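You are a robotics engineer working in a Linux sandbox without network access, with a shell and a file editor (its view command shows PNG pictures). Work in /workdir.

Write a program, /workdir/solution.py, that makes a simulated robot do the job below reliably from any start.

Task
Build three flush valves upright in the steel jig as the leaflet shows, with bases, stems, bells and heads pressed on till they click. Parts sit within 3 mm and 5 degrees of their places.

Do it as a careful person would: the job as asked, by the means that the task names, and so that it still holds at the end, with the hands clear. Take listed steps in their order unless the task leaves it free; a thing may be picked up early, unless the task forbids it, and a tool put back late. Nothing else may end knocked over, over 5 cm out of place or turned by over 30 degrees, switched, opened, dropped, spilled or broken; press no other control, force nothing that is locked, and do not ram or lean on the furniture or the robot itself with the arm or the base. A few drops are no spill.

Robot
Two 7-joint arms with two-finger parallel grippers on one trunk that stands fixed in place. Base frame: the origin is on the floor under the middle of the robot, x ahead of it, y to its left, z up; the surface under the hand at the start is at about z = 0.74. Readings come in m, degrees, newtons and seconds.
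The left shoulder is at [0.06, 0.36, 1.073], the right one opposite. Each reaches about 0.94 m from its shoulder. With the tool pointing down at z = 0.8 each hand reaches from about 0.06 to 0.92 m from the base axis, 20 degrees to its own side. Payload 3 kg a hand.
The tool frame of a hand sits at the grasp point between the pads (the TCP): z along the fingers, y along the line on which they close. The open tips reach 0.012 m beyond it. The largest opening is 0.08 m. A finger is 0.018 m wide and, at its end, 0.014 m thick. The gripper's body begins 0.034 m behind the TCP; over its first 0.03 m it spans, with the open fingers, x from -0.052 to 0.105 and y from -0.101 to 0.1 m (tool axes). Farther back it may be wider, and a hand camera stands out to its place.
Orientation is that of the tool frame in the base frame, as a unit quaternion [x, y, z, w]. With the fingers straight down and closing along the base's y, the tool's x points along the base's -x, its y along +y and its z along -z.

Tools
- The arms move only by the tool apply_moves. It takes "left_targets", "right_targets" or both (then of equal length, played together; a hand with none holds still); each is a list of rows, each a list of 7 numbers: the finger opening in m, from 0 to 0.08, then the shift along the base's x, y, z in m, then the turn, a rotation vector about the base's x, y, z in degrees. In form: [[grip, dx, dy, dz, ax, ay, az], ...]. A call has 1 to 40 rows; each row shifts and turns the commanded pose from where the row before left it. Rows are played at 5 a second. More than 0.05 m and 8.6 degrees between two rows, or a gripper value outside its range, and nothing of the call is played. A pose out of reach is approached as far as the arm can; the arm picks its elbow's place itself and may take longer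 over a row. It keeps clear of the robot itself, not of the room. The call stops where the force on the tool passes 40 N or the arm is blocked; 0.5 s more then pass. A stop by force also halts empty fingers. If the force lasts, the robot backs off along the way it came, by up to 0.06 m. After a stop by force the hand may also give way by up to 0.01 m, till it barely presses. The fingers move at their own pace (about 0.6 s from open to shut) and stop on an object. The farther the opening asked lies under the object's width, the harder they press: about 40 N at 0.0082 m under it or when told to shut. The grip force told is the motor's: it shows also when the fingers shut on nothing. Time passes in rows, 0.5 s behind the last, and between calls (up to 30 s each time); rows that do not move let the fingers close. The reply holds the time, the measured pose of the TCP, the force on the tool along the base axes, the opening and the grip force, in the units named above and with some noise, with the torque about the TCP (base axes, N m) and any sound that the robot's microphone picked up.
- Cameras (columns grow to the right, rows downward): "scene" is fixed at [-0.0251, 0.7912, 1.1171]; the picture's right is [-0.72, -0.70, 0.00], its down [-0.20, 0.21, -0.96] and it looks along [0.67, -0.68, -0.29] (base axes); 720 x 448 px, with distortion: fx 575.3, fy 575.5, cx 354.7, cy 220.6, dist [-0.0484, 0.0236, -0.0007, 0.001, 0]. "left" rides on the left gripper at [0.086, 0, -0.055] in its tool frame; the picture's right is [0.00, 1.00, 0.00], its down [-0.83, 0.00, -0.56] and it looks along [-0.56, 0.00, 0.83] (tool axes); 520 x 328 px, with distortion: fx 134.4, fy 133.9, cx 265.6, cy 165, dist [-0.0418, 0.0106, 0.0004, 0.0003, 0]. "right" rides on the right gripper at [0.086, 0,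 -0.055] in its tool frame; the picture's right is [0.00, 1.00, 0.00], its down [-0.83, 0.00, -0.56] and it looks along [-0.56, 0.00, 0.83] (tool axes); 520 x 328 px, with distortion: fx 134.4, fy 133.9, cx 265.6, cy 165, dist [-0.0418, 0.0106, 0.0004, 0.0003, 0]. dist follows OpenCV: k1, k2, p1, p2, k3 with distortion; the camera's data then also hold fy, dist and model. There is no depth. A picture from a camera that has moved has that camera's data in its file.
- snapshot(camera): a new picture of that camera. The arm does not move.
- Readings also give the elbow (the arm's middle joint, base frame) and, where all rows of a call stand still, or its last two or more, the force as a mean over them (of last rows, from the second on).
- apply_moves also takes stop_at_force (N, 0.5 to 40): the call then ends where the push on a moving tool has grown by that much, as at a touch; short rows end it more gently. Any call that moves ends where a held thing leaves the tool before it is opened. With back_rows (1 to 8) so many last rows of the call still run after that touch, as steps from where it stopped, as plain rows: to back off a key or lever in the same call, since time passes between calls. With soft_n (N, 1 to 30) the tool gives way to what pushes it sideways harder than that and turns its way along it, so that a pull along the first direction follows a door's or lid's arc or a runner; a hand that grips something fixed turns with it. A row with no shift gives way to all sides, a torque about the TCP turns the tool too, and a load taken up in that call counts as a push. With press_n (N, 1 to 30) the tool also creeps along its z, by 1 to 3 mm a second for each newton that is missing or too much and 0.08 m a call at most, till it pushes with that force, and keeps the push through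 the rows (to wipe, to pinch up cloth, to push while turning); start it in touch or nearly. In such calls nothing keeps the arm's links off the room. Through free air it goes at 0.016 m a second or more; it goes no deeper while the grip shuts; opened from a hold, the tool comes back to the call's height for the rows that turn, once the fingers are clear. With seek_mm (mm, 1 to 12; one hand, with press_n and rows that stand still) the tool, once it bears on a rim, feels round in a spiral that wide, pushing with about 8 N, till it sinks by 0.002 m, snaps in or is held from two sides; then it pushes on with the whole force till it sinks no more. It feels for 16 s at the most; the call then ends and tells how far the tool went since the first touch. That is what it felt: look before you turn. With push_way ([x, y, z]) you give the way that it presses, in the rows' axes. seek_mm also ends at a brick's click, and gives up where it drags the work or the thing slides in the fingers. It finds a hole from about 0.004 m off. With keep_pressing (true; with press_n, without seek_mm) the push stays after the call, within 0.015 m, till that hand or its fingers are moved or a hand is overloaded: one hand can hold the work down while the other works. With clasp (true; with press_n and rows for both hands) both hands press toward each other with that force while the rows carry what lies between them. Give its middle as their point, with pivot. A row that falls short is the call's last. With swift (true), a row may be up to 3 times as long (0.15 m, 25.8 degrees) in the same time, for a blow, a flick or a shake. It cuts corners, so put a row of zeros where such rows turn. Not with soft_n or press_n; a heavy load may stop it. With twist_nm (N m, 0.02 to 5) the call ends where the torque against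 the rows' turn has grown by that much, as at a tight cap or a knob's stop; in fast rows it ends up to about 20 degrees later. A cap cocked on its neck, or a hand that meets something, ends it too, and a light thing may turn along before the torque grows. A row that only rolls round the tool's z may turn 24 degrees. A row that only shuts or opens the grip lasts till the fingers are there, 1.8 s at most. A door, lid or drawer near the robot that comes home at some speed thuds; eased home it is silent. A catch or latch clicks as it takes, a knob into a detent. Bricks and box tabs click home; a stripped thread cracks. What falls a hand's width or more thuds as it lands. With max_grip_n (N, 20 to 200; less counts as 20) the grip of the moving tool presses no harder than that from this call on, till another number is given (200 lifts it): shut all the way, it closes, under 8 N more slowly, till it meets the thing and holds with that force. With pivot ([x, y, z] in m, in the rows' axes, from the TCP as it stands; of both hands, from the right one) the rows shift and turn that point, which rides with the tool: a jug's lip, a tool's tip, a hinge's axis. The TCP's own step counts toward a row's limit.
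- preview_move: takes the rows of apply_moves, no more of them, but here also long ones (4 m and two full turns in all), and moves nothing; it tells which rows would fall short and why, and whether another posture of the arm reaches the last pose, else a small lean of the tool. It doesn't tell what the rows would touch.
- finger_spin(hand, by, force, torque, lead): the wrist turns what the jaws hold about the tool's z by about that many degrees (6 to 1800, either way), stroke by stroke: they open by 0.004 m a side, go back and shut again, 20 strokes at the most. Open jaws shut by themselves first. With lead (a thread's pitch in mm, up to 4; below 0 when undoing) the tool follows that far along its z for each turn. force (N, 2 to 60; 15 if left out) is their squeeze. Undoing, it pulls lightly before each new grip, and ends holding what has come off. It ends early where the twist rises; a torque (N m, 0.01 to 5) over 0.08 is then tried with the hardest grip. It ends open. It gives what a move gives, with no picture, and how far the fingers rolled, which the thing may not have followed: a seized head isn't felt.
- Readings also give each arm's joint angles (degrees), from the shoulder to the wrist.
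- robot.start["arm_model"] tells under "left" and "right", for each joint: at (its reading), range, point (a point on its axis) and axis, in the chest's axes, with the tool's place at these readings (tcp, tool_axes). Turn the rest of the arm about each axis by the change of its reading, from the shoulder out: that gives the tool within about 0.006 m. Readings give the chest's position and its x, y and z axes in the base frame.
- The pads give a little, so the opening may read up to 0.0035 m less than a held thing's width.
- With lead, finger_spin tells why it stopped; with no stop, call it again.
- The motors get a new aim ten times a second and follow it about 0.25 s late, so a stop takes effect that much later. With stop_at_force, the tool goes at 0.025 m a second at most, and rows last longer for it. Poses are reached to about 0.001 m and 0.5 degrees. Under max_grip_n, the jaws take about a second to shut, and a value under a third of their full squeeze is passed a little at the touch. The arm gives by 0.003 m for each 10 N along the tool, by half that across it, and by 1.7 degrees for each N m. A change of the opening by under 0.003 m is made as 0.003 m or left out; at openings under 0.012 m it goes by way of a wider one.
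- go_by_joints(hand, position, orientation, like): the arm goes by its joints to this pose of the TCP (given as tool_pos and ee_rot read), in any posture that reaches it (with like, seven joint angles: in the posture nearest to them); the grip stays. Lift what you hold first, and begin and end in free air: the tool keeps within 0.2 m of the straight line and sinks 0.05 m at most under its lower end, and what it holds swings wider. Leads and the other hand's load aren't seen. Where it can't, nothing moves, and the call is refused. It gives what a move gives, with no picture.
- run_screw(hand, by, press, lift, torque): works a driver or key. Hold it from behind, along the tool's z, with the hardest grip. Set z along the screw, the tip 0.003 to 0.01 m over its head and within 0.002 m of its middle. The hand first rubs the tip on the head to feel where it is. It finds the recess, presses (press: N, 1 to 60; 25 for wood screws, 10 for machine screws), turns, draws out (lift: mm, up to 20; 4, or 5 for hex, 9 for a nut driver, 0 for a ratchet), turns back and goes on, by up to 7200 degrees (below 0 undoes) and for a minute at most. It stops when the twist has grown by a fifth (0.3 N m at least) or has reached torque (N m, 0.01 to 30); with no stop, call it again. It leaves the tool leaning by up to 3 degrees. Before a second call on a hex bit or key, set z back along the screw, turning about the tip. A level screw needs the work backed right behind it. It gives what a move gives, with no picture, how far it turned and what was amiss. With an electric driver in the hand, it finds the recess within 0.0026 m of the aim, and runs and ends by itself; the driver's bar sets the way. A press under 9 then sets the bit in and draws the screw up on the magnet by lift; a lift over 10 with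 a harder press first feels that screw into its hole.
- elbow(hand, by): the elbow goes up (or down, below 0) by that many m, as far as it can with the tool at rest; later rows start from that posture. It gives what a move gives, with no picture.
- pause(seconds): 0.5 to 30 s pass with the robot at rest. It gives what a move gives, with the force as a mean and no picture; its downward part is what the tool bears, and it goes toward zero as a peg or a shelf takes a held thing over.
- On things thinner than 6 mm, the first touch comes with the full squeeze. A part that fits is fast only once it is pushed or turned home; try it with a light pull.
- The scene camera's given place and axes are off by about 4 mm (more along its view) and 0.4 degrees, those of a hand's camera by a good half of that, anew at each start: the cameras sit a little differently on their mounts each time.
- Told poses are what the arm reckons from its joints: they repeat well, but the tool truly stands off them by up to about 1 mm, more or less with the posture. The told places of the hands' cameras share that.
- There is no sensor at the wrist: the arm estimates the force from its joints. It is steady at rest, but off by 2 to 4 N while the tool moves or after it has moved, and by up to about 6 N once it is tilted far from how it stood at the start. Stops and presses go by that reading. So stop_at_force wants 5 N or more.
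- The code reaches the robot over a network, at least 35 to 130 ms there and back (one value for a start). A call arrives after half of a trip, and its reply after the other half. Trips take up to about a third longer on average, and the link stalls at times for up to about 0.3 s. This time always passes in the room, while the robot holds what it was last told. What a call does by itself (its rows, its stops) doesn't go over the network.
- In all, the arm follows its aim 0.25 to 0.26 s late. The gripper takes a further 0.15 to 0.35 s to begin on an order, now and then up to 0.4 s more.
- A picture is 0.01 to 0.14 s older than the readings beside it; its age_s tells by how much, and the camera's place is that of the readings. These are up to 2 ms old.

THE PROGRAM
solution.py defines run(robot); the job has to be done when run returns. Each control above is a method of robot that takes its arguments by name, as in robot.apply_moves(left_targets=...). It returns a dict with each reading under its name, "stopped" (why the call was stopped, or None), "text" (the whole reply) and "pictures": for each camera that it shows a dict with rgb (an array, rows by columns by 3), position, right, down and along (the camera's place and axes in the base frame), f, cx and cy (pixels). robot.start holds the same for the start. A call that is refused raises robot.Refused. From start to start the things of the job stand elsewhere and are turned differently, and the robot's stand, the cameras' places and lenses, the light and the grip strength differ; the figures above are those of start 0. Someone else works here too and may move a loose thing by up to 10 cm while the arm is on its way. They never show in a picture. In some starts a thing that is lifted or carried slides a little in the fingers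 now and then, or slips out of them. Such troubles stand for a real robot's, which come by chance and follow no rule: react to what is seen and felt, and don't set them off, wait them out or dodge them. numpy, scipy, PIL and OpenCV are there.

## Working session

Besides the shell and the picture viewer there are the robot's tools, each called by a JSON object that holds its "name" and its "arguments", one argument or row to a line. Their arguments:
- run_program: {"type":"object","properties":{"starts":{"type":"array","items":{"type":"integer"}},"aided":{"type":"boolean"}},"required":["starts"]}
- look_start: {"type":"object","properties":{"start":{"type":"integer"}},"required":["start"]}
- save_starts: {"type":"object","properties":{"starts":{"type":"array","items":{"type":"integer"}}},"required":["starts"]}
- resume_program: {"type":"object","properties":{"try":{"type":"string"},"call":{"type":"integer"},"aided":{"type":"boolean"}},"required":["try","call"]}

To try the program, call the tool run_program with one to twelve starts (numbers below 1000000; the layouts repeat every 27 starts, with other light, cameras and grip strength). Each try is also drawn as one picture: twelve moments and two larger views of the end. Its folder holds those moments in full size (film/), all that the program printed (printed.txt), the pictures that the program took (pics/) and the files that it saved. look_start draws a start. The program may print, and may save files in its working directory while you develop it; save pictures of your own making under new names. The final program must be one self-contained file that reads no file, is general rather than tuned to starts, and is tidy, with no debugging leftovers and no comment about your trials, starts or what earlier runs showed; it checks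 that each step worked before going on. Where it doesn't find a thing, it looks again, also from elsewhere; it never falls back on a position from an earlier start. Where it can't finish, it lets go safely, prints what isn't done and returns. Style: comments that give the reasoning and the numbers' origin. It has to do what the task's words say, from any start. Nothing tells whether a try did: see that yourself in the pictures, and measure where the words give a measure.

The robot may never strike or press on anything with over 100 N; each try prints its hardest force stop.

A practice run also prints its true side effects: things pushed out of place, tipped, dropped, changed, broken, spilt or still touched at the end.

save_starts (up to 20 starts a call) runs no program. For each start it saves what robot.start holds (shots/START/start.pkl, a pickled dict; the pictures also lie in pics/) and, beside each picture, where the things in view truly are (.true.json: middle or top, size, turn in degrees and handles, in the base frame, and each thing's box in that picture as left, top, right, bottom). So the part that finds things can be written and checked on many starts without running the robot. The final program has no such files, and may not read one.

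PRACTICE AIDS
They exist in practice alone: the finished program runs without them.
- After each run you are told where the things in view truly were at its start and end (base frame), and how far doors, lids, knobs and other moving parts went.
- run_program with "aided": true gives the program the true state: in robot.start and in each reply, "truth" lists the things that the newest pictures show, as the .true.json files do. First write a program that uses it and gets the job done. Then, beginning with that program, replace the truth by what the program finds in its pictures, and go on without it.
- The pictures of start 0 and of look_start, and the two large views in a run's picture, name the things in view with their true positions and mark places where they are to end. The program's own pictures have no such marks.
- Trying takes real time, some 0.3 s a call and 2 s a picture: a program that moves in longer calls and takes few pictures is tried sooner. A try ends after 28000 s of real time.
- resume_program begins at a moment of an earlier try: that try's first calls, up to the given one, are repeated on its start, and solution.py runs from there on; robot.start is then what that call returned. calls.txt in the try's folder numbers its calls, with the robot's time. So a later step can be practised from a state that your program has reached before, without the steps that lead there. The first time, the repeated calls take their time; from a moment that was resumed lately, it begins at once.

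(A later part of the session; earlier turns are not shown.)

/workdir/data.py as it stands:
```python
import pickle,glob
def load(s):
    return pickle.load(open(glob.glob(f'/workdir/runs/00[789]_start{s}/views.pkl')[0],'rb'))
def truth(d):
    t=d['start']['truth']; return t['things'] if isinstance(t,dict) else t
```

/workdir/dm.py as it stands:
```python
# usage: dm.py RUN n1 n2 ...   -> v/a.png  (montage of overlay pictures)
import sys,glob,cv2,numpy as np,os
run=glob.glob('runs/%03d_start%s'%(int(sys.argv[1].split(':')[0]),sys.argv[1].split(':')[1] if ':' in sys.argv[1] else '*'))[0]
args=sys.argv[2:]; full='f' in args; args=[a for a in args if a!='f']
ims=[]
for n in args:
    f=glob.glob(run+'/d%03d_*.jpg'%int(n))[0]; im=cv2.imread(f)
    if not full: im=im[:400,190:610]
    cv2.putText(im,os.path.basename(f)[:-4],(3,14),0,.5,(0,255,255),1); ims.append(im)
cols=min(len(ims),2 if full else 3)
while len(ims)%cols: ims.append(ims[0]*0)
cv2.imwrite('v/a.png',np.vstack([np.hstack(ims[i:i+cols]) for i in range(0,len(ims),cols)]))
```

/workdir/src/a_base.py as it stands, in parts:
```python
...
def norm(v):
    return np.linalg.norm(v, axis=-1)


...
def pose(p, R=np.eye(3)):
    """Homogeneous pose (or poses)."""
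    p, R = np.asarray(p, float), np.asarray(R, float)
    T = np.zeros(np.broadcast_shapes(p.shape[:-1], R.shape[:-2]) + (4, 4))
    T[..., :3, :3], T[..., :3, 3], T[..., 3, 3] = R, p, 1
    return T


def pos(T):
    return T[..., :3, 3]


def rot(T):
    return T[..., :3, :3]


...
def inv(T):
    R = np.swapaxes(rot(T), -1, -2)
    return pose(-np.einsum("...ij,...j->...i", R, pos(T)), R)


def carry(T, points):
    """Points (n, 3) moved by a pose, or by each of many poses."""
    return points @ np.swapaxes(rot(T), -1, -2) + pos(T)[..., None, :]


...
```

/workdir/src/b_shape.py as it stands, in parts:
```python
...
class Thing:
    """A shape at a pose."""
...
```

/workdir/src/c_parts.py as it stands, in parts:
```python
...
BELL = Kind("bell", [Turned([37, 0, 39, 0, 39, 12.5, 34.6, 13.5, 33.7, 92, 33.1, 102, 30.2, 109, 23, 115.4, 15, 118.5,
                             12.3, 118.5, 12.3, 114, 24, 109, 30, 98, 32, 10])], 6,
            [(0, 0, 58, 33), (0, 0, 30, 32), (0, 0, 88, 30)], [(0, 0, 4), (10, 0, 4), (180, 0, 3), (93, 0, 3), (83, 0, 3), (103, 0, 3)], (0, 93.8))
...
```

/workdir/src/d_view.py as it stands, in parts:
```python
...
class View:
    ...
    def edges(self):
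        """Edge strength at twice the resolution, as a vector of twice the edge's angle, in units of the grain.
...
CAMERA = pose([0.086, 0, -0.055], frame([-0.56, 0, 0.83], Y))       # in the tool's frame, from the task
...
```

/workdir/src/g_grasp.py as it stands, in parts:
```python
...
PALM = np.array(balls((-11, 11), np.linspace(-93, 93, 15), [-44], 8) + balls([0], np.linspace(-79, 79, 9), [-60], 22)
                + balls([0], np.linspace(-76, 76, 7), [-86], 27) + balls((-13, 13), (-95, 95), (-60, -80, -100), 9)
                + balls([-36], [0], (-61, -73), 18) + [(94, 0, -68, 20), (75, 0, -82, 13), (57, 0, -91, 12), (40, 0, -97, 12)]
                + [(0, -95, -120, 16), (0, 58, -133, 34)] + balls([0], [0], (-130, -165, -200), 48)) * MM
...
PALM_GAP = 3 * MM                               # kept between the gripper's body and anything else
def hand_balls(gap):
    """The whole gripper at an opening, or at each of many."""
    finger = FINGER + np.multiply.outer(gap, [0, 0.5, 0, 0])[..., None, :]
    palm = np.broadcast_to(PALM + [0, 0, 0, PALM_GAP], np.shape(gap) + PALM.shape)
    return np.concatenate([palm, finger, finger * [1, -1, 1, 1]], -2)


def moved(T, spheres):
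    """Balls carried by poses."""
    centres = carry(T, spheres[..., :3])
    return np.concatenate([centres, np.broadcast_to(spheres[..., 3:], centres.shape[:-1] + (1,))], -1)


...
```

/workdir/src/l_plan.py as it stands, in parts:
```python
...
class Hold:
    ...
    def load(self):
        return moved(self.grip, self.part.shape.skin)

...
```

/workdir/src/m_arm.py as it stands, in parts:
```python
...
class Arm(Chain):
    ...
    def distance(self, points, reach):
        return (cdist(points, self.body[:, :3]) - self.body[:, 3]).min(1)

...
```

{"name": "run_program", "arguments": {
  "starts": [0,9,15,23],
  "aided": true
}}

```text
start 0: the program ran to its end; ended at 1208 s after 898 calls; force stops 0; side effects: none; picture: runs/027_start0/film.png
truly, at the start (base frame, m): outlet washer middle [0.467, 0.427, 0.759], turned -90.0 degrees; disc seal middle [0.569, 0.427, 0.76], turned -90.0 degrees; outlet washer middle [0.467, 0.33, 0.759], turned -90.0 degrees; disc seal middle [0.569, 0.33, 0.76], turned -90.0 degrees; outlet washer middle [0.467, 0.233, 0.759], turned -90.0 degrees; disc seal middle [0.569, 0.233, 0.76], turned -90.0 degrees; outlet base middle [0.675, 0.427, 0.787], turned -90.0 degrees; overflow stem middle [0.689, -0.223, 0.866], turned -90.0 degrees; valve bell middle [0.576, -0.225, 0.805], turned -89.0 degrees; lifting head middle [0.44, -0.127, 0.754], turned 3.0 degrees; outlet base middle [0.675, 0.33, 0.787], turned -65.0 degrees; overflow stem middle [0.715, -0.295, 0.768], turned 34.0 degrees; valve bell middle [0.578, -0.322, 0.805], turned -49.0 degrees; lifting head middle [0.396, -0.266, 0.758], turned 148.0 degrees; outlet base middle [0.675, 0.233, 0.787], turned -40.0 degrees; overflow stem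 middle [0.888, -0.385, 0.763], turned -92.0 degrees
truly, at the end (base frame, m): outlet washer middle [0.59, 0.01, 0.801], turned -127.0 degrees; disc seal middle [0.589, 0.121, 0.812], turned -96.0 degrees; outlet washer middle [0.591, 0.121, 0.801], turned -128.0 degrees; disc seal middle [0.591, 0.01, 0.812], turned -122.0 degrees; outlet washer middle [0.59, -0.1, 0.801], turned -88.0 degrees; disc seal middle [0.591, -0.1, 0.812], turned -84.0 degrees; outlet base middle [0.59, -0.1, 0.797], turned -165.0 degrees; overflow stem middle [0.59, 0.121, 0.928], turned -90.0 degrees; valve bell middle [0.59, 0.01, 0.89], turned -89.0 degrees; lifting head middle [0.591, -0.116, 1.034], turned -89.0 degrees; outlet base middle [0.591, 0.121, 0.797], turned -117.0 degrees; overflow stem middle [0.591, 0.01, 0.928], turned -80.0 degrees; valve bell middle [0.591, 0.121, 0.89], turned 152.0 degrees; lifting head middle [0.592, 0.105, 1.034], turned -84.0 degrees; outlet base middle [0.59, 0.01, 0.797], turned -82.0 degrees; overflow stem middle [0.591, -0.1, 0.928], turned -145.0 degrees
Starting the step again: the base did not come between the fingers.
Starting the step again: the base slipped out of the fingers.
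Starting the step again: the base did not come between the fingers.
Starting the step again: the seal slipped out of the fingers.
Starting the step again: the fingers met something on the way to the stem.
Starting the step again: the fingers met something on the way to the stem.
Starting the step again: the stem does not go home.
Starting the step again: the bell is not where it was.
Starting the step again: the bell is not where it was.
All three valves are built.

start 9: the program ran to its end; ended at 981 s after 684 calls; force stops 1, the hardest at 43 N; side effects: none; picture: runs/027_start9/film.png
truly, at the start (base frame, m): outlet washer middle [0.519, 0.286, 0.759], turned -91.0 degrees; disc seal middle [0.621, 0.285, 0.76], turned -91.0 degrees; outlet washer middle [0.517, 0.189, 0.759], turned -91.0 degrees; disc seal middle [0.619, 0.188, 0.76], turned -91.0 degrees; outlet washer middle [0.516, 0.092, 0.759], turned -91.0 degrees; disc seal middle [0.618, 0.091, 0.76], turned -91.0 degrees; outlet base middle [0.727, 0.283, 0.787], turned -91.0 degrees; overflow stem middle [0.728, -0.368, 0.866], turned -91.0 degrees; valve bell middle [0.616, -0.367, 0.805], turned -91.0 degrees; lifting head middle [0.485, -0.32, 0.76], turned 84.0 degrees; outlet base middle [0.725, 0.186, 0.787], turned -66.0 degrees; overflow stem middle [0.922, -0.452, 0.763], turned -73.0 degrees; valve bell middle [0.615, -0.464, 0.805], turned -51.0 degrees; lifting head middle [0.488, -0.479, 0.76], turned -29.0 degrees; outlet base middle [0.724, 0.089, 0.787], turned -41.0 degrees; overflow stem middle [0.669, -0.68, 0.765], turned 140.0 degrees
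truly, at the end (base frame, m): outlet washer middle [0.641, -0.139, 0.801], turned -81.0 degrees; disc seal middle [0.639, -0.029, 0.812], turned -39.0 degrees; outlet washer middle [0.641, -0.25, 0.801], turned -123.0 degrees; disc seal middle [0.642, -0.14, 0.812], turned -64.0 degrees; outlet washer middle [0.64, -0.029, 0.801], turned -142.0 degrees; disc seal middle [0.641, -0.251, 0.812], turned -146.0 degrees; outlet base middle [0.64, -0.029, 0.797], turned -170.0 degrees; overflow stem middle [0.639, -0.029, 0.928], turned -61.0 degrees; valve bell middle [0.641, -0.25, 0.89], turned -94.0 degrees; lifting head middle [0.641, -0.267, 1.034], turned -90.0 degrees; outlet base middle [0.641, -0.139, 0.797], turned -97.0 degrees; overflow stem middle [0.641, -0.251, 0.928], turned -29.0 degrees; valve bell middle [0.641, -0.139, 0.89], turned -152.0 degrees; lifting head middle [0.642, -0.156, 1.034], turned -90.0 degrees; outlet base middle [0.641, -0.25, 0.797], turned -112.0 degrees; overflow stem middle [0.642, -0.14, 0.928], turned 119.0 degrees
Starting the step again: the stem is not where it was put.
Starting the step again: no free way for the arm.
Starting the step again: no free way for the arm.
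Starting the step again: no free way for the arm.
All three valves are built.

start 15: the program ran to its end; ended at 604 s after 532 calls; force stops 0; side effects: fv stem2 is still touched; picture: runs/027_start15/film.png
truly, at the start (base frame, m): outlet washer middle [0.617, 0.477, 0.759], turned -90.0 degrees; disc seal middle [0.719, 0.477, 0.76], turned -90.0 degrees; outlet washer middle [0.617, 0.38, 0.759], turned -90.0 degrees; disc seal middle [0.719, 0.38, 0.76], turned -90.0 degrees; outlet washer middle [0.617, 0.283, 0.759], turned -90.0 degrees; disc seal middle [0.719, 0.283, 0.76], turned -90.0 degrees; outlet base middle [0.825, 0.477, 0.787], turned -90.0 degrees; overflow stem middle [0.831, -0.163, 0.866], turned -90.0 degrees; valve bell middle [0.719, -0.163, 0.805], turned -90.0 degrees; lifting head middle [0.583, -0.02, 0.754], turned -170.0 degrees; outlet base middle [0.825, 0.38, 0.787], turned -65.0 degrees; overflow stem middle [0.934, -0.203, 0.764], turned 68.0 degrees; valve bell middle [0.719, -0.26, 0.805], turned -50.0 degrees; lifting head middle [0.609, -0.266, 0.76], turned -90.0 degrees; outlet base middle [0.825, 0.283, 0.787], turned -40.0 degrees; overflow stem middle [0.879, -0.398, 0.763], turned -153.0 degrees
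truly, at the end (base frame, m): disc seal middle [0.74, 0.059, 0.812], turned 170.0 degrees; disc seal middle [0.739, -0.052, 0.812], turned -93.0 degrees; disc seal middle [0.739, 0.169, 0.812], turned -119.0 degrees; outlet base middle [0.74, -0.05, 0.797], turned -156.0 degrees; overflow stem middle [0.739, 0.169, 0.928], turned -119.0 degrees; valve bell middle [0.719, -0.162, 0.805], turned -90.0 degrees; lifting head middle [0.583, -0.02, 0.754], turned -170.0 degrees; outlet base middle [0.739, 0.17, 0.797], turned -101.0 degrees; overflow stem middle [0.895, -0.264, 1.209], turned 76.0 degrees; valve bell middle [0.719, -0.259, 0.805], turned -50.0 degrees; lifting head middle [0.609, -0.266, 0.76], turned -90.0 degrees; outlet base middle [0.741, 0.06, 0.797], turned -69.0 degrees; overflow stem middle [0.74, 0.059, 0.928], turned -100.0 degrees; valve bell middle [0.697, -0.45, 0.777], turned 178.0 degrees; lifting head middle [0.611, -0.51, 0.754], turned -20.0 degrees
Starting the step again: the base did not come between the fingers.
Starting the step again: move refused: it found no way there; nothing moved.
Starting the step again: move refused: it found no way there; nothing moved.
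Starting the step again: move refused: it found no way there; nothing moved.
Starting the step again: move refused: it found no way there; nothing moved.
Starting the step again: move refused: it found no way there; nothing moved.
Starting the step again: move refused: it found no way there; nothing moved.
Starting the step again: move refused: it found no way there; nothing moved.
Starting the step again: move refused: it found no way there; nothing moved.
Starting the step again: move refused: it found no way there; nothing moved.
Starting the step again: move refused: it found no way there; nothing moved.
Starting the step again: move refused: it found no way there; nothing moved.
Starting the step again: move refused: it found no way there; nothing moved.
Starting the step again: move refused: it found no way there; nothing moved.
Starting the step again: move refused: it found no way there; nothing moved.
Starting the step again: move refused: it found no way there; nothing moved.
Starting the step again: move refused: it found no way there; nothing moved.
Starting the step again: move refused: it found no way there; nothing moved.
Starting the step again: move refused: it found no way there; nothing moved.
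Starting the step again: move refused: it found no way there; nothing moved.
^^^^^^^
  File "solution.py", line 1215, in hop
    self.hop((self.q + goal) / 2)
    ~~~~~~~~^^^^^^^^^^^^^^^^^^^^^
  File "solution.py", line 1217, in hop
    self.call(self.robot.go_by_joints, hand=self.side, position=pos(T).tolist(),
    ~~~~~~~~~^^^^^^^^^^^^^^^^^^^^^^^^^^^^^^^^^^^^^^^^^^^^^^^^^^^^^^^^^^^^^^^^^^^
              orientation=Rotation.from_matrix(rot(T)).as_quat().tolist(), like=np.degrees(goal).tolist())
              ^^^^^^^^^^^^^^^^^^^^^^^^^^^^^^^^^^^^^^^^^^^^^^^^^^^^^^^^^^^^^^^^^^^^^^^^^^^^^^^^^^^^^^^^^^^^
  File "solution.py", line 1174, in call
    raise Trouble(f"move refused: {refusal}") from None
<run_path>.Trouble: move refused: it found no way there; nothing moved

start 23: the program ran to its end; ended at 1003 s after 743 calls; force stops 0; side effects: none; picture: runs/027_start23/film.png
truly, at the start (base frame, m): outlet washer middle [0.617, 0.377, 0.759], turned -90.0 degrees; disc seal middle [0.719, 0.377, 0.76], turned -90.0 degrees; outlet washer middle [0.617, 0.28, 0.759], turned -90.0 degrees; disc seal middle [0.719, 0.28, 0.76], turned -90.0 degrees; outlet washer middle [0.617, 0.183, 0.759], turned -90.0 degrees; disc seal middle [0.719, 0.183, 0.76], turned -90.0 degrees; outlet base middle [0.825, 0.377, 0.787], turned -90.0 degrees; overflow stem middle [0.831, -0.263, 0.866], turned -90.0 degrees; valve bell middle [0.719, -0.263, 0.805], turned -90.0 degrees; lifting head middle [0.598, -0.105, 0.754], turned -58.0 degrees; outlet base middle [0.825, 0.28, 0.787], turned -65.0 degrees; overflow stem middle [0.98, -0.279, 0.848], turned 92.0 degrees; valve bell middle [0.719, -0.36, 0.805], turned -50.0 degrees; lifting head middle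 [0.609, -0.366, 0.76], turned -90.0 degrees; outlet base middle [0.825, 0.183, 0.787], turned -40.0 degrees; overflow stem middle [0.874, -0.515, 0.763], turned -60.0 degrees
truly, at the end (base frame, m): disc seal middle [0.74, 0.07, 0.812], turned -111.0 degrees; disc seal middle [0.741, -0.042, 0.812], turned -138.0 degrees; outlet base middle [0.74, -0.041, 0.797], turned -105.0 degrees; overflow stem middle [0.74, 0.07, 0.928], turned -89.0 degrees; valve bell middle [0.741, 0.07, 0.89], turned 168.0 degrees; lifting head middle [0.74, 0.054, 1.034], turned -90.0 degrees; outlet base middle [0.741, 0.07, 0.797], turned -94.0 degrees; overflow stem middle [0.741, -0.152, 0.928], turned 177.0 degrees; valve bell middle [0.741, -0.151, 0.89], turned 144.0 degrees; lifting head middle [0.74, -0.057, 1.034], turned -89.0 degrees; outlet base middle [0.741, -0.151, 0.797], turned -73.0 degrees; overflow stem middle [0.74, -0.041, 0.928], turned -69.0 degrees; valve bell middle [0.74, -0.041, 0.89], turned -163.0 degrees; lifting head middle [0.741, -0.168, 1.034], turned -90.0 degrees
Starting the step again: the stem is not where it was put.
Starting the step again: the head is not where it was.
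All three valves are built.
```

```bash
cd /workdir
L=runs/027_start0/log.txt; grep -n -B7 -A7 -E "TROUBLE" $L | grep -v -E " check " | sed -n 1,75p | cut -c1-175
```

```text
32-182 above washer [-0.1 -0.2 12.3] F [0.9 1.1 0.5] 
33-184 touch washer [ 0.3 -0.6  4.7] F [0.4 1.6 3.1] STOP
34-187 placed #18 washer sup 0.63/49 [ 0.3  0.7 -0.1  0.1  0.1 -0. ] err[ 1.4  2.7 -0.3]/0
35-187 plan ----- base left h86 p0 cost 0.4  [675.4 427.6 788.7] call 136 real 203 s
36-191 seen #19 base sup 0.68 0.68/136 [-0.3  1.6 -0.4  0.4 -0.1 -0. ] err[0.  1.9 1.3]/0
37-192 seen #20 base sup 0.73 0.70/128 [ 0.2  2.  -0.7  0.7 -0.5 -0. ] err[0.3 2.  1. ]/0
38-199 grip gap 71.6 39.8 [-0.2 -0.2  0.2 -0.   0.3  0.4] [-1.3  1.2  7.3]
39:201 trouble TROUBLE the base did not come between the fingers call 148 [675.3 429.4 833. ]
44-230 found #21 base sup 0.71/738 [675.7 427.5 788.3] tilt 0 err[0.7 1.5 1.3]/0
45-230 plan ----- base left h86 p0 cost 0.4  [675.5 234.  788.7] call 168 real 253 s
46-235 seen #22 base sup 0.67 0.67/133 [ 0.5  0.4 -0.3  0.1 -0.1 -0. ] err[0.9 1.3 1.4]/0
47-237 seen #23 base sup 0.64 0.61/126 [ 0.8  0.9 -0.4  0.1 -0.1 -0. ] err[1.3 1.9 1.3]/0 NB seal 0.23/38
48-243 grip gap 66.6 39.3 [ 0.4 -0.1  1.2 -0.1 -0.  -0.2] [ 0.1 -0.2 10.6]
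49-246 STOPPED apply_moves stopped in row 3 (left hand): the held thing left the tool; the commanded pose is now the measured one
50:246 trouble TROUBLE the base slipped out of the fingers call 181 [677.8 234.8 879.9]
55-269 found #24 base sup 0.67/736 [676.1 234.  787.9] tilt 0 err[1.1 0.  0.9]/0
56-269 plan ----- base left h86 p0 cost 0.4  [675.4 330.5 788.8] call 197 real 297 s
57-275 seen #25 base sup 0.64 0.64/135 [ 0.1  1.8 -0.6  0.4 -0.  -0. ] err[0.5 2.  1.2]/0
58-276 seen #26 base sup 0.66 0.63/127 [ 0.5  1.8 -0.6  0.6 -0.3 -0. ] err[0.7 1.9 1.2]/0
59-283 grip gap 71.2 40.7 [-0.7  0.5 -0.2 -0.3  0.6 -0.6] [ 1.  -1.   4.5]
60:284 trouble TROUBLE the base did not come between the fingers call 209 [675.3 332.9 832.6]
66-310 found #27 base sup 0.68/736 [675.8 332.1 788. ] tilt 0 err[0.8 1.1 1. ]/0
67-310 plan ----- base left h86 p0 cost 0.4  [675.7 427.5 788.3] call 226 real 344 s
--
125-450 above seal [ 0.2 -0.2 40.2] F [1.3 0.7 1.2] 
126-451 touch seal [ 0.2  0.5 29.1] F [0.  1.  2.9] STOP
127-454 placed #57 seal sup 0.58/24 [ 0.1  0.1 -0.1  0.1 -0.2 -0. ] err[ 3.   3.  -0.3]/0
128-454 plan ----- seal left h10 p0 cost 0.7  [569.9 428.  759.8] call 354 real 569 s
129-459 seen #58 seal sup 0.72 0.72/35 [-0.3  1.3  0.1 -0.2 -0.1 -0. ] err[ 0.6  2.3 -0.1]/0
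130-460 seen #59 seal sup 0.78 0.68/35 [-0.3  1.4  0.3 -0.3 -0.2 -0. ] err[0.6 2.5 0.1]/0
131-467 grip gap 56.9 8.2 [-0.   0.  -0.3  0.5 -0.1 -0.4] [-0.4  0.2  0.7]
132:468 trouble TROUBLE the seal slipped out of the fingers call 367 [569.3 429.2 787.9]
133-495 found #60 seal sup 0.88/216 [571.  429.1 758.5] tilt 1 err[ 1.   1.1 -1.5]/0
134-495 plan ----- seal left h10 p0 cost 0.7  [571.  429.1 758.5] call 383 real 606 s
135-499 seen #61 seal sup 0.74 0.74/36 [-0.9  0.7  0.3 -0.1 -0.2 -0. ] err[ 0.1  1.8 -1.2]/0
136-500 seen #62 seal sup 0.76 0.62/36 [-0.7  0.9  0.4 -0.2 -0.3 -0. ] err[ 0.2  2.  -1. ]/0
137-507 grip gap 56.5 8.0 [-0.1 -0.2  0.2  0.2  0.2  0.1] [-0.4 -0.2  1.9]
138-509 held #63 seal sup 0.57/27 [-0.5  0.  -0.4 -0.   0.4  0. ] err[ 0.9  0.8 -0.8]/0 0.57@0 0.59@5 gap 56.5
139-514 held #64 seal sup 0.60/28 [0.1 0.2 0.1 0.  0.6 0. ] err[ 0.9  0.4 -1.5]/2 0.60@0 0.61@5 0.57@10 gap 56.5
--
155-564 HEARD  snap
156-564 press stem [1.8 2.2 2.2] F [-0.8 -1.3  1.1] STOP
157-568 placed #72 stem sup 0.67/112 [-1.2 -0.6  0.1 -0.2 -0.2 -0. ] err[-0.4  0.8  0.1]/0
158-568 plan ----- stem right h46 p-74 cost 2.8  [ 715.4 -293.9  767.7] call 442 real 718 s
159-574 seen #73 stem sup 0.72 0.72/93 [ 0.9 -1.7 -0.9 -0.2 -0.4  0. ] err[ 1.3 -0.6 -0.3]/98
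160-576 seen #74 stem sup 0.73 0.68/91 [ 1.2 -1.7 -0.6 -0.2 -0.4 -0. ] err[ 1.6 -0.6 -0.1]/98
161-577 seen #75 stem sup 0.74 0.68/94 [ 1.3 -1.8 -0.4 -0.2 -0.5  0. ] err[ 1.8 -0.6  0.3]/98
162:580 trouble TROUBLE the fingers met something on the way to the stem call 451 [ 657.  -267.2  796.1]
166-600 plan ----- stem right h46 p-74 cost 2.8  [ 716.8 -295.6  768.3] call 467 real 758 s
167-612 seen #76 stem sup 0.70 0.70/95 [ 3.   5.7 -0.1 -0.2 -0.1 -1.4] err[ 1.7 -1.6  0.5]/98 NB bell 0.23/65
168-613 seen #77 stem sup 0.72 0.71/92 [ 2.6  6.1 -0.7 -0.3 -0.3 -1.3] err[ 1.4 -1.1  0.4]/98
169-614 seen #78 stem sup 0.69 0.61/95 [ 2.3  5.7 -0.  -0.2 -0.1 -1.3] err[ 1.2 -1.3  0.5]/98 NB bell 0.19/36
170:617 trouble TROUBLE the fingers met something on the way to the stem call 477 [ 658.  -261.9  796.3]
174-637 found #79 bell sup 0.79/554 [ 582.3 -314.7  807.2] tilt 0 err[0.3 0.3 2.2]/0
175-637 found #80 stem sup 0.73/723 [ 723.2 -277.9  767. ] tilt 97 err[ 0.2  1.1 -1. ]/98
176-637 plan ----- stem right h47 p59 cost 1.8  [ 723.2 -277.9  767. ] call 493 real 809 s
177-649 seen #81 stem sup 0.76 0.76/105 [ 0.8  0.2  0.7  0.1  0.2 -0. ] err[ 0.9  1.2 -0.7]/98 NB bell 0.17/102
--
206-707 touch stem [ 1.3  2.8 11.7] F [-2.   2.8  2.9] STOP
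207-708 touch stem [ 1.4  2.7 11.7] F [-1.4  2.4  2.6] STOP
208-710 held #91 stem sup 0.57/38 [-2.2  0.2  1.3 -0.1 -1.3  0.1] err[-1.5  1.6  8.8]/2 0.57@0 0.60@15 0.59@15 gap 52.5
209-710 sight sup 0.33/96 [-0.4 -0.3] err[0.5 0.7 0.3]/0
210-712 above stem [ 0.1 -2.6 19.8] F [-1.6  1.6 -0.3] 
211-714 touch stem [ 0.3 -2.4 12.8] F [-1.8  2.8  2.4] STOP
212-715 touch stem [ 0.5 -2.3 12.8] F [-2.1  3.2  1.8] STOP
213:716 trouble TROUBLE the stem does not go home call 561 [600.5  -1.5 868.4]
214-718 held #92 stem sup 0.68/58 [ 8.2  0.1 -1.8 -0.   5.3  0.1] err[-3.5  4.5  2.2]/3 0.55@0 0.68@13 0.56@27 0.66@9 0.52@43 gap 52.3
215-718 held #93 stem sup 0.67/58 [-0.1 -0.2 -0.   0.  -0.1 -0.1] err[-3.3  4.4  2.3]/3 0.67@0 gap 52.3
216-728 held #94 stem sup 0.51/57 [ 3.4 -0.1 -2.2 -0.   5.2  0. ] err[ 2.4  0.3 -7.3]/97 0.43@0 0.46@2 0.45@12 0.51@14 0.44@27 gap 52.1
217-729 held #95 stem sup 0.50/57 [ 0.1 -0.1 -0.3  0.   0.  -0.1] err[ 2.3 -0.9 -6.9]/92 0.50@0 0.48@12 0.49@7 gap 52.1
218-733 touch stem [-0.1 -0.2 -3. ] F [-2.5  0.  -1.1] 
219-736 placed #96 stem sup 0.40/105 [-0.3 -1.   0.2  0.1  0.1 -1.4] err[ 1.6  0.2 -3.8]/96
--
250-854 above stem [ 0.5 -0.6 10.8] F [-4.5  1.1 -4.5] 
251-856 touch stem [ 0.4 -0.6  1.7] F [-3.5  0.9 -3. ] STOP
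```

```bash
cd /workdir; L=runs/027_start0/log.txt; grep -E "head|bell is" $L | grep -v -E " check | touch | above " | cut -c1-165; python dm.py 27:0 75 78 88 91 f
```

```text
872 seen #112 bell sup 0.78 0.78/114 [ 1.5  0.3  0.6 -0.2 -0.2 -4.2]  NB head 0.24/100
872 trouble TROUBLE the bell is not where it was call 668 [ 522.1 -459.7  869.5]
900 seen #114 bell sup 0.81 0.81/95 [-0.8  0.8 -0.   0.1  0.2 -0. ] err[-1.4  1.   2.2]/0 NB bell 0.16/78 NB head 0.22/33
902 seen #115 bell sup 0.75 0.72/111 [-0.1  0.7 -0.4  0.1  0.2 -0. ] err[-0.6  0.9  1.8]/0 NB bell 0.20/70 NB head 0.22/63
903 seen #116 bell sup 0.77 0.77/106 [ 0.4  0.4 -0.4  0.1  0.2 -0. ] err[-0.2  0.6  1.8]/0 NB bell 0.20/74 NB head 0.20/63
957 trouble TROUBLE the bell is not where it was call 724 [ 512.6 -236.   944.6]
1042 seen #132 bell sup 0.81 0.78/116 [ 0.9 -0.3  0.   0.1  0.1  0. ]  NB head 0.18/106
1043 seen #133 bell sup 0.82 0.80/112 [ 0.8 -0.5 -0.1  0.1  0.2  0. ]  NB head 0.20/103
1078 plan ----- head left h17 p0 cost 0.6  [ 396.7 -265.9  759.1] call 804 real 1379 s
1091 seen #138 head sup 0.34 0.34/95 [ 0.5 -0.2 -0.  -0.   0.  -3.1] err[-0.3 -1.2  2. ]/9
1092 seen #139 head sup 0.33 0.30/100 [ 0.4  0.2  0.  -0.  -0.  -2.7] err[-0.5 -0.9  2.1]/9
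1093 seen #140 head sup 0.34 0.33/91 [ 0.4 -0.  -0.  -0.   0.  -3.5] err[-0.4 -0.9  2. ]/9
1102 held #141 head sup 0.44/58 [-0.9 -0.1  2.1  0.  -1.6 -0. ] err[2.9 2.4 0.1]/10 0.44@0 gap 31.1
1106 held #142 head sup 0.47/55 [-0.5  0.1 -0.  -0.   0.7  0.1] err[-1.7  1.5  0.5]/1 0.47@0 0.45@23 0.47@26 gap 31.1
1108 held #143 head sup 0.43/55 [ 0.  -0.   0.3 -0.1  0.4  0.1] err[-2.3  0.5  0.3]/1 0.43@0 0.44@16 0.44@20 gap 31.1
1120 press head [0.7 0.  0.3] F [ 0.4 -0.2  4.6] STOP
1123 placed #144 head sup 0.51/96 [ 0.4  0.4 -0.1 -0.2 -0.1 -2. ] err[-1.1  1.4 -0. ]/1
1123 plan ----- head right h17 p0 cost 1.1  [ 458.8 -465.   761.4] call 837 real 1440 s
1130 seen #145 head sup 0.36 0.36/111 [ 1.2  1.6  0.   0.  -0.1 -0.8] 
1131 seen #146 head sup 0.39 0.39/105 [ 1.   2.7  0.   0.1 -0.1 -1.2] 
1140 held #147 head sup 0.48/77 [-0.2 -0.3  0.3 -0.1 -0.4 -0.8]  0.48@0 0.46@27 0.52@34 0.45@26 gap 31.1
1148 held #148 head sup 0.48/78 [ 0.3 -0.  -0.1  0.   0.  -0.5]  0.48@0 0.45@13 gap 31.1
1150 held #149 head sup 0.54/78 [ 0.2  0.1  0.2  0.1  0.2 -0.5]  0.54@0 gap 31.1
1162 press head [1.5 0.9 0. ] F [-0.2 -0.6  1.4] STOP
1165 placed #150 head sup 0.65/105 [-1.3 -0.1 -0.1  0.1 -0.9  3.2] 
1165 plan ----- head right h17 p0 cost 0.6  [ 439.5 -126.4  755.8] call 868 real 1509 s
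1171 seen #151 head sup 0.77 0.77/115 [ 0.3 -0.3 -0.  -0.  -0.1 -0.3] err[-0.1  0.2  1.7]/0
1173 seen #152 head sup 0.78 0.71/105 [ 0.3 -0.4 -0.2  0.  -0.1 -0.2] err[-0.2  0.1  1.6]/0
1174 seen #153 head sup 0.76 0.68/105 [ 0.3 -0.5 -0.3  0.1 -0.2 -0.2] err[-0.2 -0.1  1.5]/0
1184 held #154 head sup 0.68/79 [-1.9 -0.1  0.1  0.1 -0.1  0.1] err[-2.3  0.4  0.6]/1 0.68@0 0.67@3 gap 31.3
1189 held #155 head sup 0.69/82 [0.3 0.7 0.5 0.1 1.4 0.6] err[-0.2  2.   0.7]/0 0.69@0 gap 31.3
1191 held #156 head sup 0.68/81 [-0.3  0.1  0.8 -0.1  0.2 -0.2] err[-0.7  3.2  0.3]/1 0.68@0 0.69@5 0.66@11 gap 31.3
1201 press head [ 1.   1.  -0.4] F [-2.1  0.9  3.5] STOP
1204 placed #157 head sup 0.61/105 [-0.3 -0.2 -0.   0.3 -0.   0.6] err[-0.4  0.7 -0.1]/1
```

View /workdir/v/a.png

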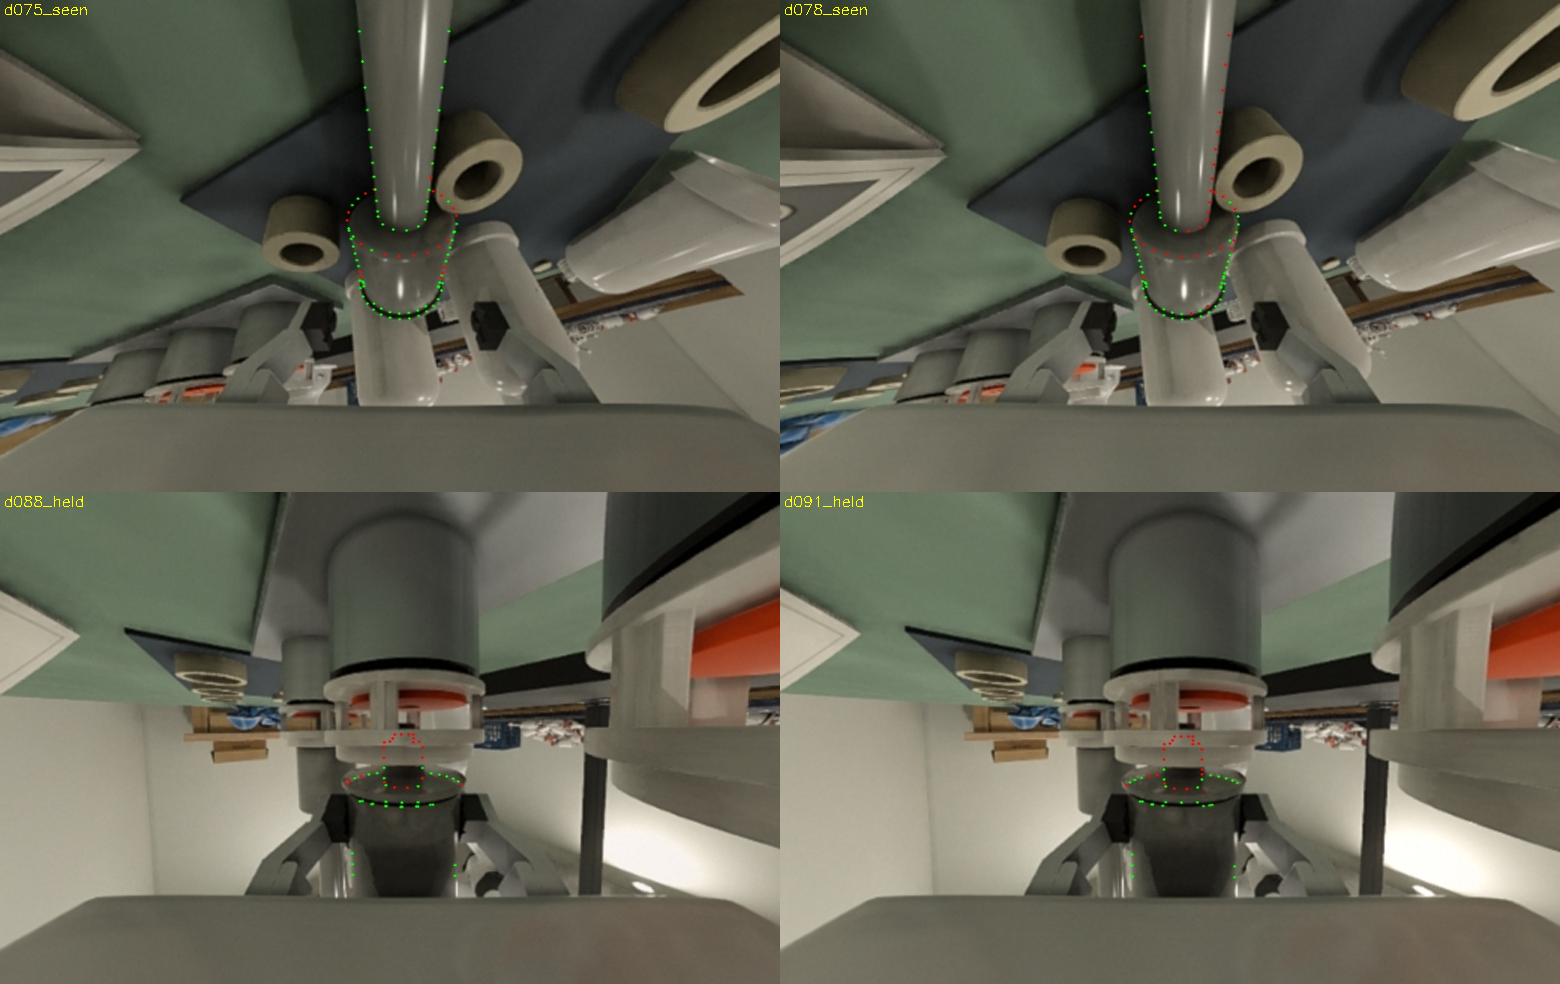

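```bash
cd /workdir; cat > dm.py <<'E'
# usage: dm.py RUN[:start] n1 n2 ... [f|z]  -> v/a.png  (montage of overlay pictures; f full, z zoom)
import sys,glob,cv2,numpy as np,os
run=glob.glob('runs/%03d_start%s'%(int(sys.argv[1].split(':')[0]),sys.argv[1].split(':')[1] if ':' in sys.argv[1] else '*'))[0]
args=sys.argv[2:]; full='f' in args; zoom='z' in args; args=[a for a in args if a.isdigit()]
ims=[]
for n in args:
    f=glob.glob(run+'/d%03d_*.jpg'%int(n))[0]; im=cv2.imread(f)
    if zoom: im=cv2.resize(im[150:400,290:510],None,fx=1.7,fy=1.7,interpolation=cv2.INTER_CUBIC)
    elif not full: im=im[:400,190:610]
    else: im=cv2.resize(im[:420],(624,336),interpolation=cv2.INTER_AREA)
    cv2.putText(im,os.path.basename(f)[:-4],(3,14),0,.5,(0,255,255),1); ims.append(im)
cols=min(len(ims),2 if full else 3)
while len(ims)%cols: ims.append(ims[0]*0)
cv2.imwrite('v/a.png',np.vstack([np.hstack(ims[i:i+cols]) for i in range(0,len(ims),cols)]))
E
python dm.py 27:0 140 143 144 146 149 150 z
```

```text
(no output)
```

View /workdir/v/a.png

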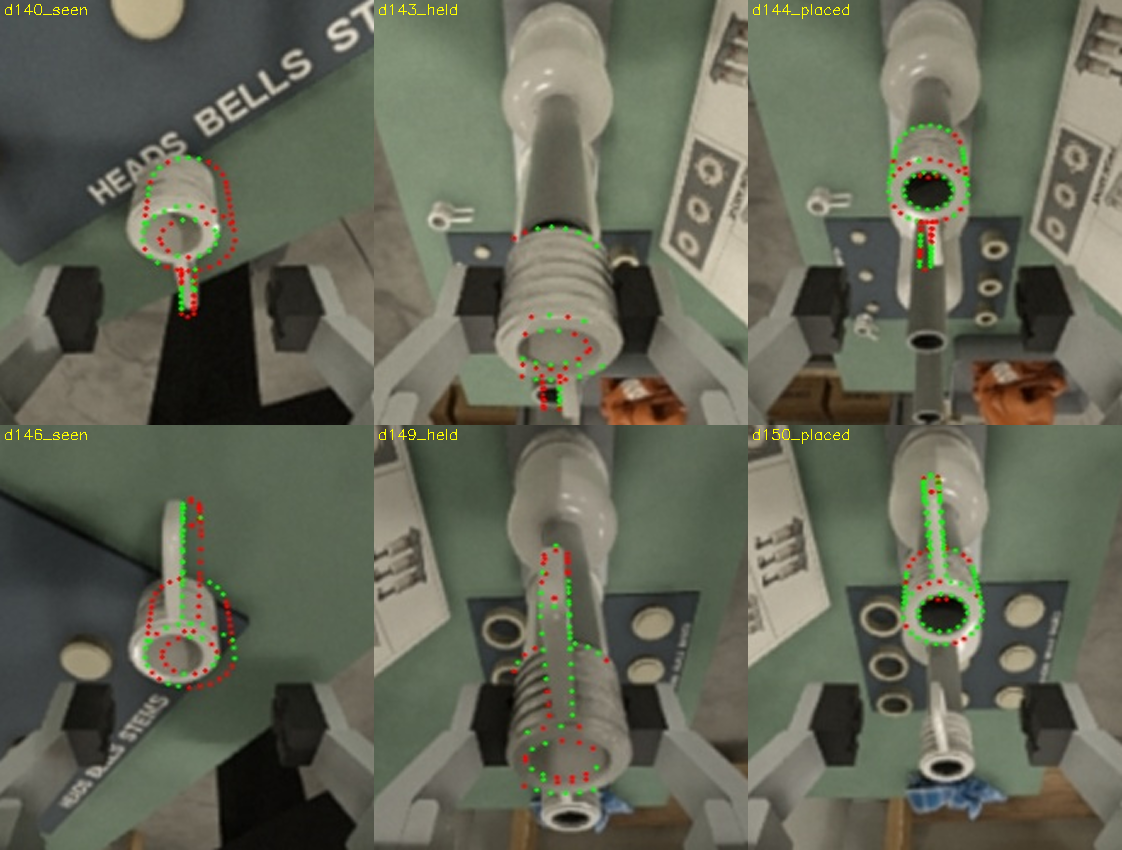

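```bash
cd /workdir; grep -B3 "bell is not" runs/027_start0/log.txt | cut -c1-150; echo ==9; grep -E -B5 -A3 "TROUBLE the stem|STOPPED" runs/027_start9/log.txt | grep -v " check " | cut -c1-210; grep TROUBLE runs/027_start9/log.txt; echo ==15; grep -m3 -B7 "TROUBLE" runs/027_start15/log.txt | cut -c1-170 | tail -14; echo ==23;  grep -B4 -A3 "TROUBLE" runs/027_start23/log.txt | grep -v " check "| cut -c1-170
```

```text
864 placed #111 stem sup 0.69/91 [ 1.  -0.3  0.1  0.1  0.4  0. ] err[ 1.5 -0.6  0.1]/0
864 plan ----- bell right h75 p-82 cost 1.2  [ 547.2 -466.3  780. ] call 664 real 1119 s
872 seen #112 bell sup 0.78 0.78/114 [ 1.5  0.3  0.6 -0.2 -0.2 -4.2]  NB head 0.24/100
872 trouble TROUBLE the bell is not where it was call 668 [ 522.1 -459.7  869.5]
--
943 placed #121 bell sup 0.69/88 [-0.3 -0.6  0.2  0.1  0.   0. ] err[ 0.9 -0.8  0.5]/0
943 plan ----- bell left h88 p-82 cost 1.6  [ 577.  -224.4  806.6] call 716 real 1231 s
957 seen #122 bell sup 0.21 0.21/93 [ 1.6 -0.2 -0.  -0.  -0.2 -0. ] err[-2.5 -6.6  1.6]/0
957 trouble TROUBLE the bell is not where it was call 724 [ 512.6 -236.   944.6]
==9
449 held #59 stem sup 0.55/102 [-1.2  0.4 -0.4 -0.  -0.5 -0. ] err[-0.3  0.9  0.1]/1 0.55@0 0.54@7 gap 24.0
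449 sight sup 0.56/62 [-0.2  0.3] err[-1.   1.   0.3]/0
452 above stem [ 0.3  0.2 11.2] F [-1.4  2.4  0.8] 
454 touch stem [0.5 0.6 0.7] F [-1.2  0.3  7.7] 
459 HEARD  snap
459 STOPPED apply_moves stopped in row 20 (right hand): the force on the tool passed its limit at 43 N (the readings are from after the stop); the commanded pose is now the measured one
459 press stem [ 6.5  3.  -0.4] F [-0.9  0.3  4.3] STOP
463 placed #60 stem sup 0.57/109 [ 0.7 -1.   0.1 -0.3  0.2  0. ] err[-0.6  0.3  0.1]/0
463 plan ----- stem right h60 p-75 cost 3.2  [ 668.9 -679.5  764.1] call 338 real 611 s
--
521 grip gap 52.8 34.9 [ 0.8 -0.1 -0.  -0.1  0.1  0.3] [-1.6  1.1  0.4]
524 held #71 stem sup 0.56/46 [-0.3  1.  -1.   0.1  0.4  0.4] err[1.1 0.7 0. ]/95 0.56@0 gap 52.8
531 held #72 stem sup 0.48/45 [ 0.1 -0.   0.6  0.  -0.4 -0. ] err[-0.2  1.5  0.7]/96 0.48@0 gap 52.8
535 touch stem [-0.4 -0.1 -0.6] F [-0.7  2.4  4.4] 
539 placed #73 stem sup 0.17/127 [-1.2  0.3 -0.6  0.2 -0.2 -0.7] err[ 8.2 -4.   0.6]/96
539 trouble TROUBLE the stem is not where it was put call 390 [ 548.2 -843.9  827.9]
560 found #74 stem sup 0.59/796 [ 572.3 -761.5  762.1] tilt 95 err[ 0.3  0.5 -0.9]/96
560 plan ----- stem right h73 p59 cost 0.9  [ 572.3 -761.5  762.1] call 407 real 743 s
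539 trouble TROUBLE the stem is not where it was put call 390 [ 548.2 -843.9  827.9]
841 trouble TROUBLE no free way for the arm call 597 [ 641.5 -137.5 1099.3]
867 trouble TROUBLE no free way for the arm call 614 [ 655.4  -58.9 1085.3]
901 trouble TROUBLE no free way for the arm call 636 [ 669.5   19.8 1050.4]
==15
281 trouble TROUBLE the base did not come between the fingers call 216 [825.  382.4 833. ]
--
545 plan ----- stem right h40 p-119 cost 6.4 ASIDE to [ 991.2 -379.1] [ 933.  -203.6  767.7] call 439 real 771 s
553 seen #78 stem sup 0.52 0.52/108 [-0.1  1.8  0.3 -0.2  0.1 -0.3] err[-0.5  1.   3.6]/95
554 seen #79 stem sup 0.55 0.55/107 [ 0.6  1.6  0.5 -0.3  0.1 -0.1] err[-0.2  0.9  3.6]/95
555 seen #80 stem sup 0.56 0.54/102 [ 0.4  1.5  1.  -0.4  0.2 -0.2] err[-0.2  0.8  3.7]/95
562 grip gap 52.2 41.1 [-0.6  1.  -0.7 -0.1 -0.  -0.1] [-0.1  1.3  3.1]
568 held #81 stem sup 0.56/69 [-1.1 -1.1  2.4 -0.3  0.4  0.5] err[0.1 0.9 1.1]/94 0.56@0 0.58@5 gap 52.2
568 REFUSED go_by_joints it found no way there; nothing moved
568 trouble TROUBLE move refused: it found no way there; nothing moved call 457 [ 880.8 -329.9  922.2]
569 held #82 stem sup 0.56/70 [ 0.3 -0.2 -0.3 -0.  -0.4  0.1] err[0.4 0.8 0.3]/94 0.56@0 0.58@5 gap 52.2
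569 held #83 stem sup 0.57/69 [-0.2 -0.1  0.1 -0.  -0.   0.1] err[0.3 0.7 0.1]/94 0.57@0 0.58@5 gap 52.2
571 REFUSED go_by_joints it found no way there; nothing moved
571 trouble TROUBLE move refused: it found no way there; nothing moved call 461 [ 881.7 -330.4  991.6]
==23
451 held #65 stem sup 0.63/98 [-1.1  0.1  0.7  0.1 -0.   0.1] err[-0.1  1.3  0.6]/95 0.63@0 gap 61.3
455 held #66 stem sup 0.50/98 [ 0.9  0.2 -0.6 -0.3  0.  -0.2] err[0.2 0.3 0.3]/95 0.50@0 gap 61.3
459 touch stem [ 0.7 -1.  -0.2] F [-2.9  1.3  6.6] 
463 placed #67 stem sup 0.27/121 [ 0.2  0.3  0.8  0.3 -0.1  0.9] err[-5.4  0.9  0.1]/96
463 trouble TROUBLE the stem is not where it was put call 358 [ 609.2 -608.3  853.5]
483 found #68 stem sup 0.62/773 [ 618.3 -662.8  763.4] tilt 95 err[ 0.3  0.2 -0.6]/96
483 plan ----- stem right h120 p59 cost 1.3  [ 618.3 -662.8  763.4] call 374 real 634 s
--
781 plan ----- head left h17 p0 cost 0.9  [ 598.7 -104.4  755.4] call 585 real 1059 s
792 seen #117 head sup 0.79 0.79/106 [ 0.5 -0.5  0.   0.1 -0.   0.1] err[1.2 0.2 1.3]/0
794 seen #118 head sup 0.77 0.69/102 [ 0.7 -0.3 -0.2 -0.1 -0.   0.1] err[1.4 0.4 1.1]/0
795 seen #119 head sup 0.63 0.28/92 [ 0.6 -0.5 -0.1  0.  -0.   0.3] err[1.3 0.2 1.3]/0
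795 trouble TROUBLE the head is not where it was call 595 [592.2 -90.7 797.9]
828 found #120 head sup 0.75/584 [ 598.2 -104.2  755.1] tilt 0 err[0.2 0.8 1.1]/0
828 plan ----- head left h17 p0 cost 0.6  [ 598.2 -104.2  755.1] call 615 real 1098 s
847 seen #121 head sup 0.77 0.77/106 [ 0.7 -0.8 -0.   0.   0.  -0.1] err[1.  0.  1.1]/0
```

```bash
cd /workdir; export OMP_NUM_THREADS=1; cat > t14.py <<'E'
from lab import *
import json
def tool(run,near):
    best=None
    for f in sorted(glob.glob(f'runs/{run}/pics/*_right.json')):
        c=json.load(open(f)); A=np.array([c[k] for k in('right','down','along')]).T
        T=pose(c['position'],Rotation.from_matrix(A).as_matrix())@inv(CAMERA)
        if best is None or norm(pos(T)-near)<norm(pos(best)-near): best=T
    return best
p=np.array([.657,-.2672,.7961]); T=tool('027_start0',p); print(T); T=pose(p,rot(T))
for c in ((.578,-.322),(.576,-.225)):
    bell=Thing(BELL,pose([*c,.746])); B=moved(T,hand_balls(.072)); B[:len(PALM),3]-=PALM_GAP
    d=bell.distance(B[:,:3],1)-B[:,3]; i=np.argsort(d)[:3]; print(d[i]*1e3,hand_balls(.072)[i]*1e3)
    P=carry(inv(T)@bell.pose,BELL.edges[:,0]); P=P[P[:,2]<-.03]; print(len(P), np.round(P[np.argsort(-P[:,0])[:4]]*1e3))
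E
python t14.py; python dm.py 27:23 118 119 117 z
```

```text
[[ 0.841  -0.3459 -0.4159  0.6658]
 [-0.3898 -0.9206 -0.0225 -0.2662]
 [-0.3752  0.181  -0.9091  0.8218]
 [ 0.      0.      0.      1.    ]]
[19.5    21.6142 21.7405] [[ -4.5     45.5      7.5      4.5   ]
 [-11.      79.7143 -44.      11.    ]
 [-11.      93.     -44.      11.    ]]
25 [[-39.  90. -31.]
 [-40.  84. -32.]
 [-42.  78. -32.]
 [-45.  73. -32.]]
[32.2842 41.0931 49.1889] [[-36.    0.  -61.   21. ]
 [-36.    0.  -73.   21. ]
 [ -4.5 -40.5   7.5   4.5]]
32 [[-79.   1. -32.]
 [-79.   7. -31.]
 [-79.  -5. -33.]
 [-81. -11. -33.]]
```

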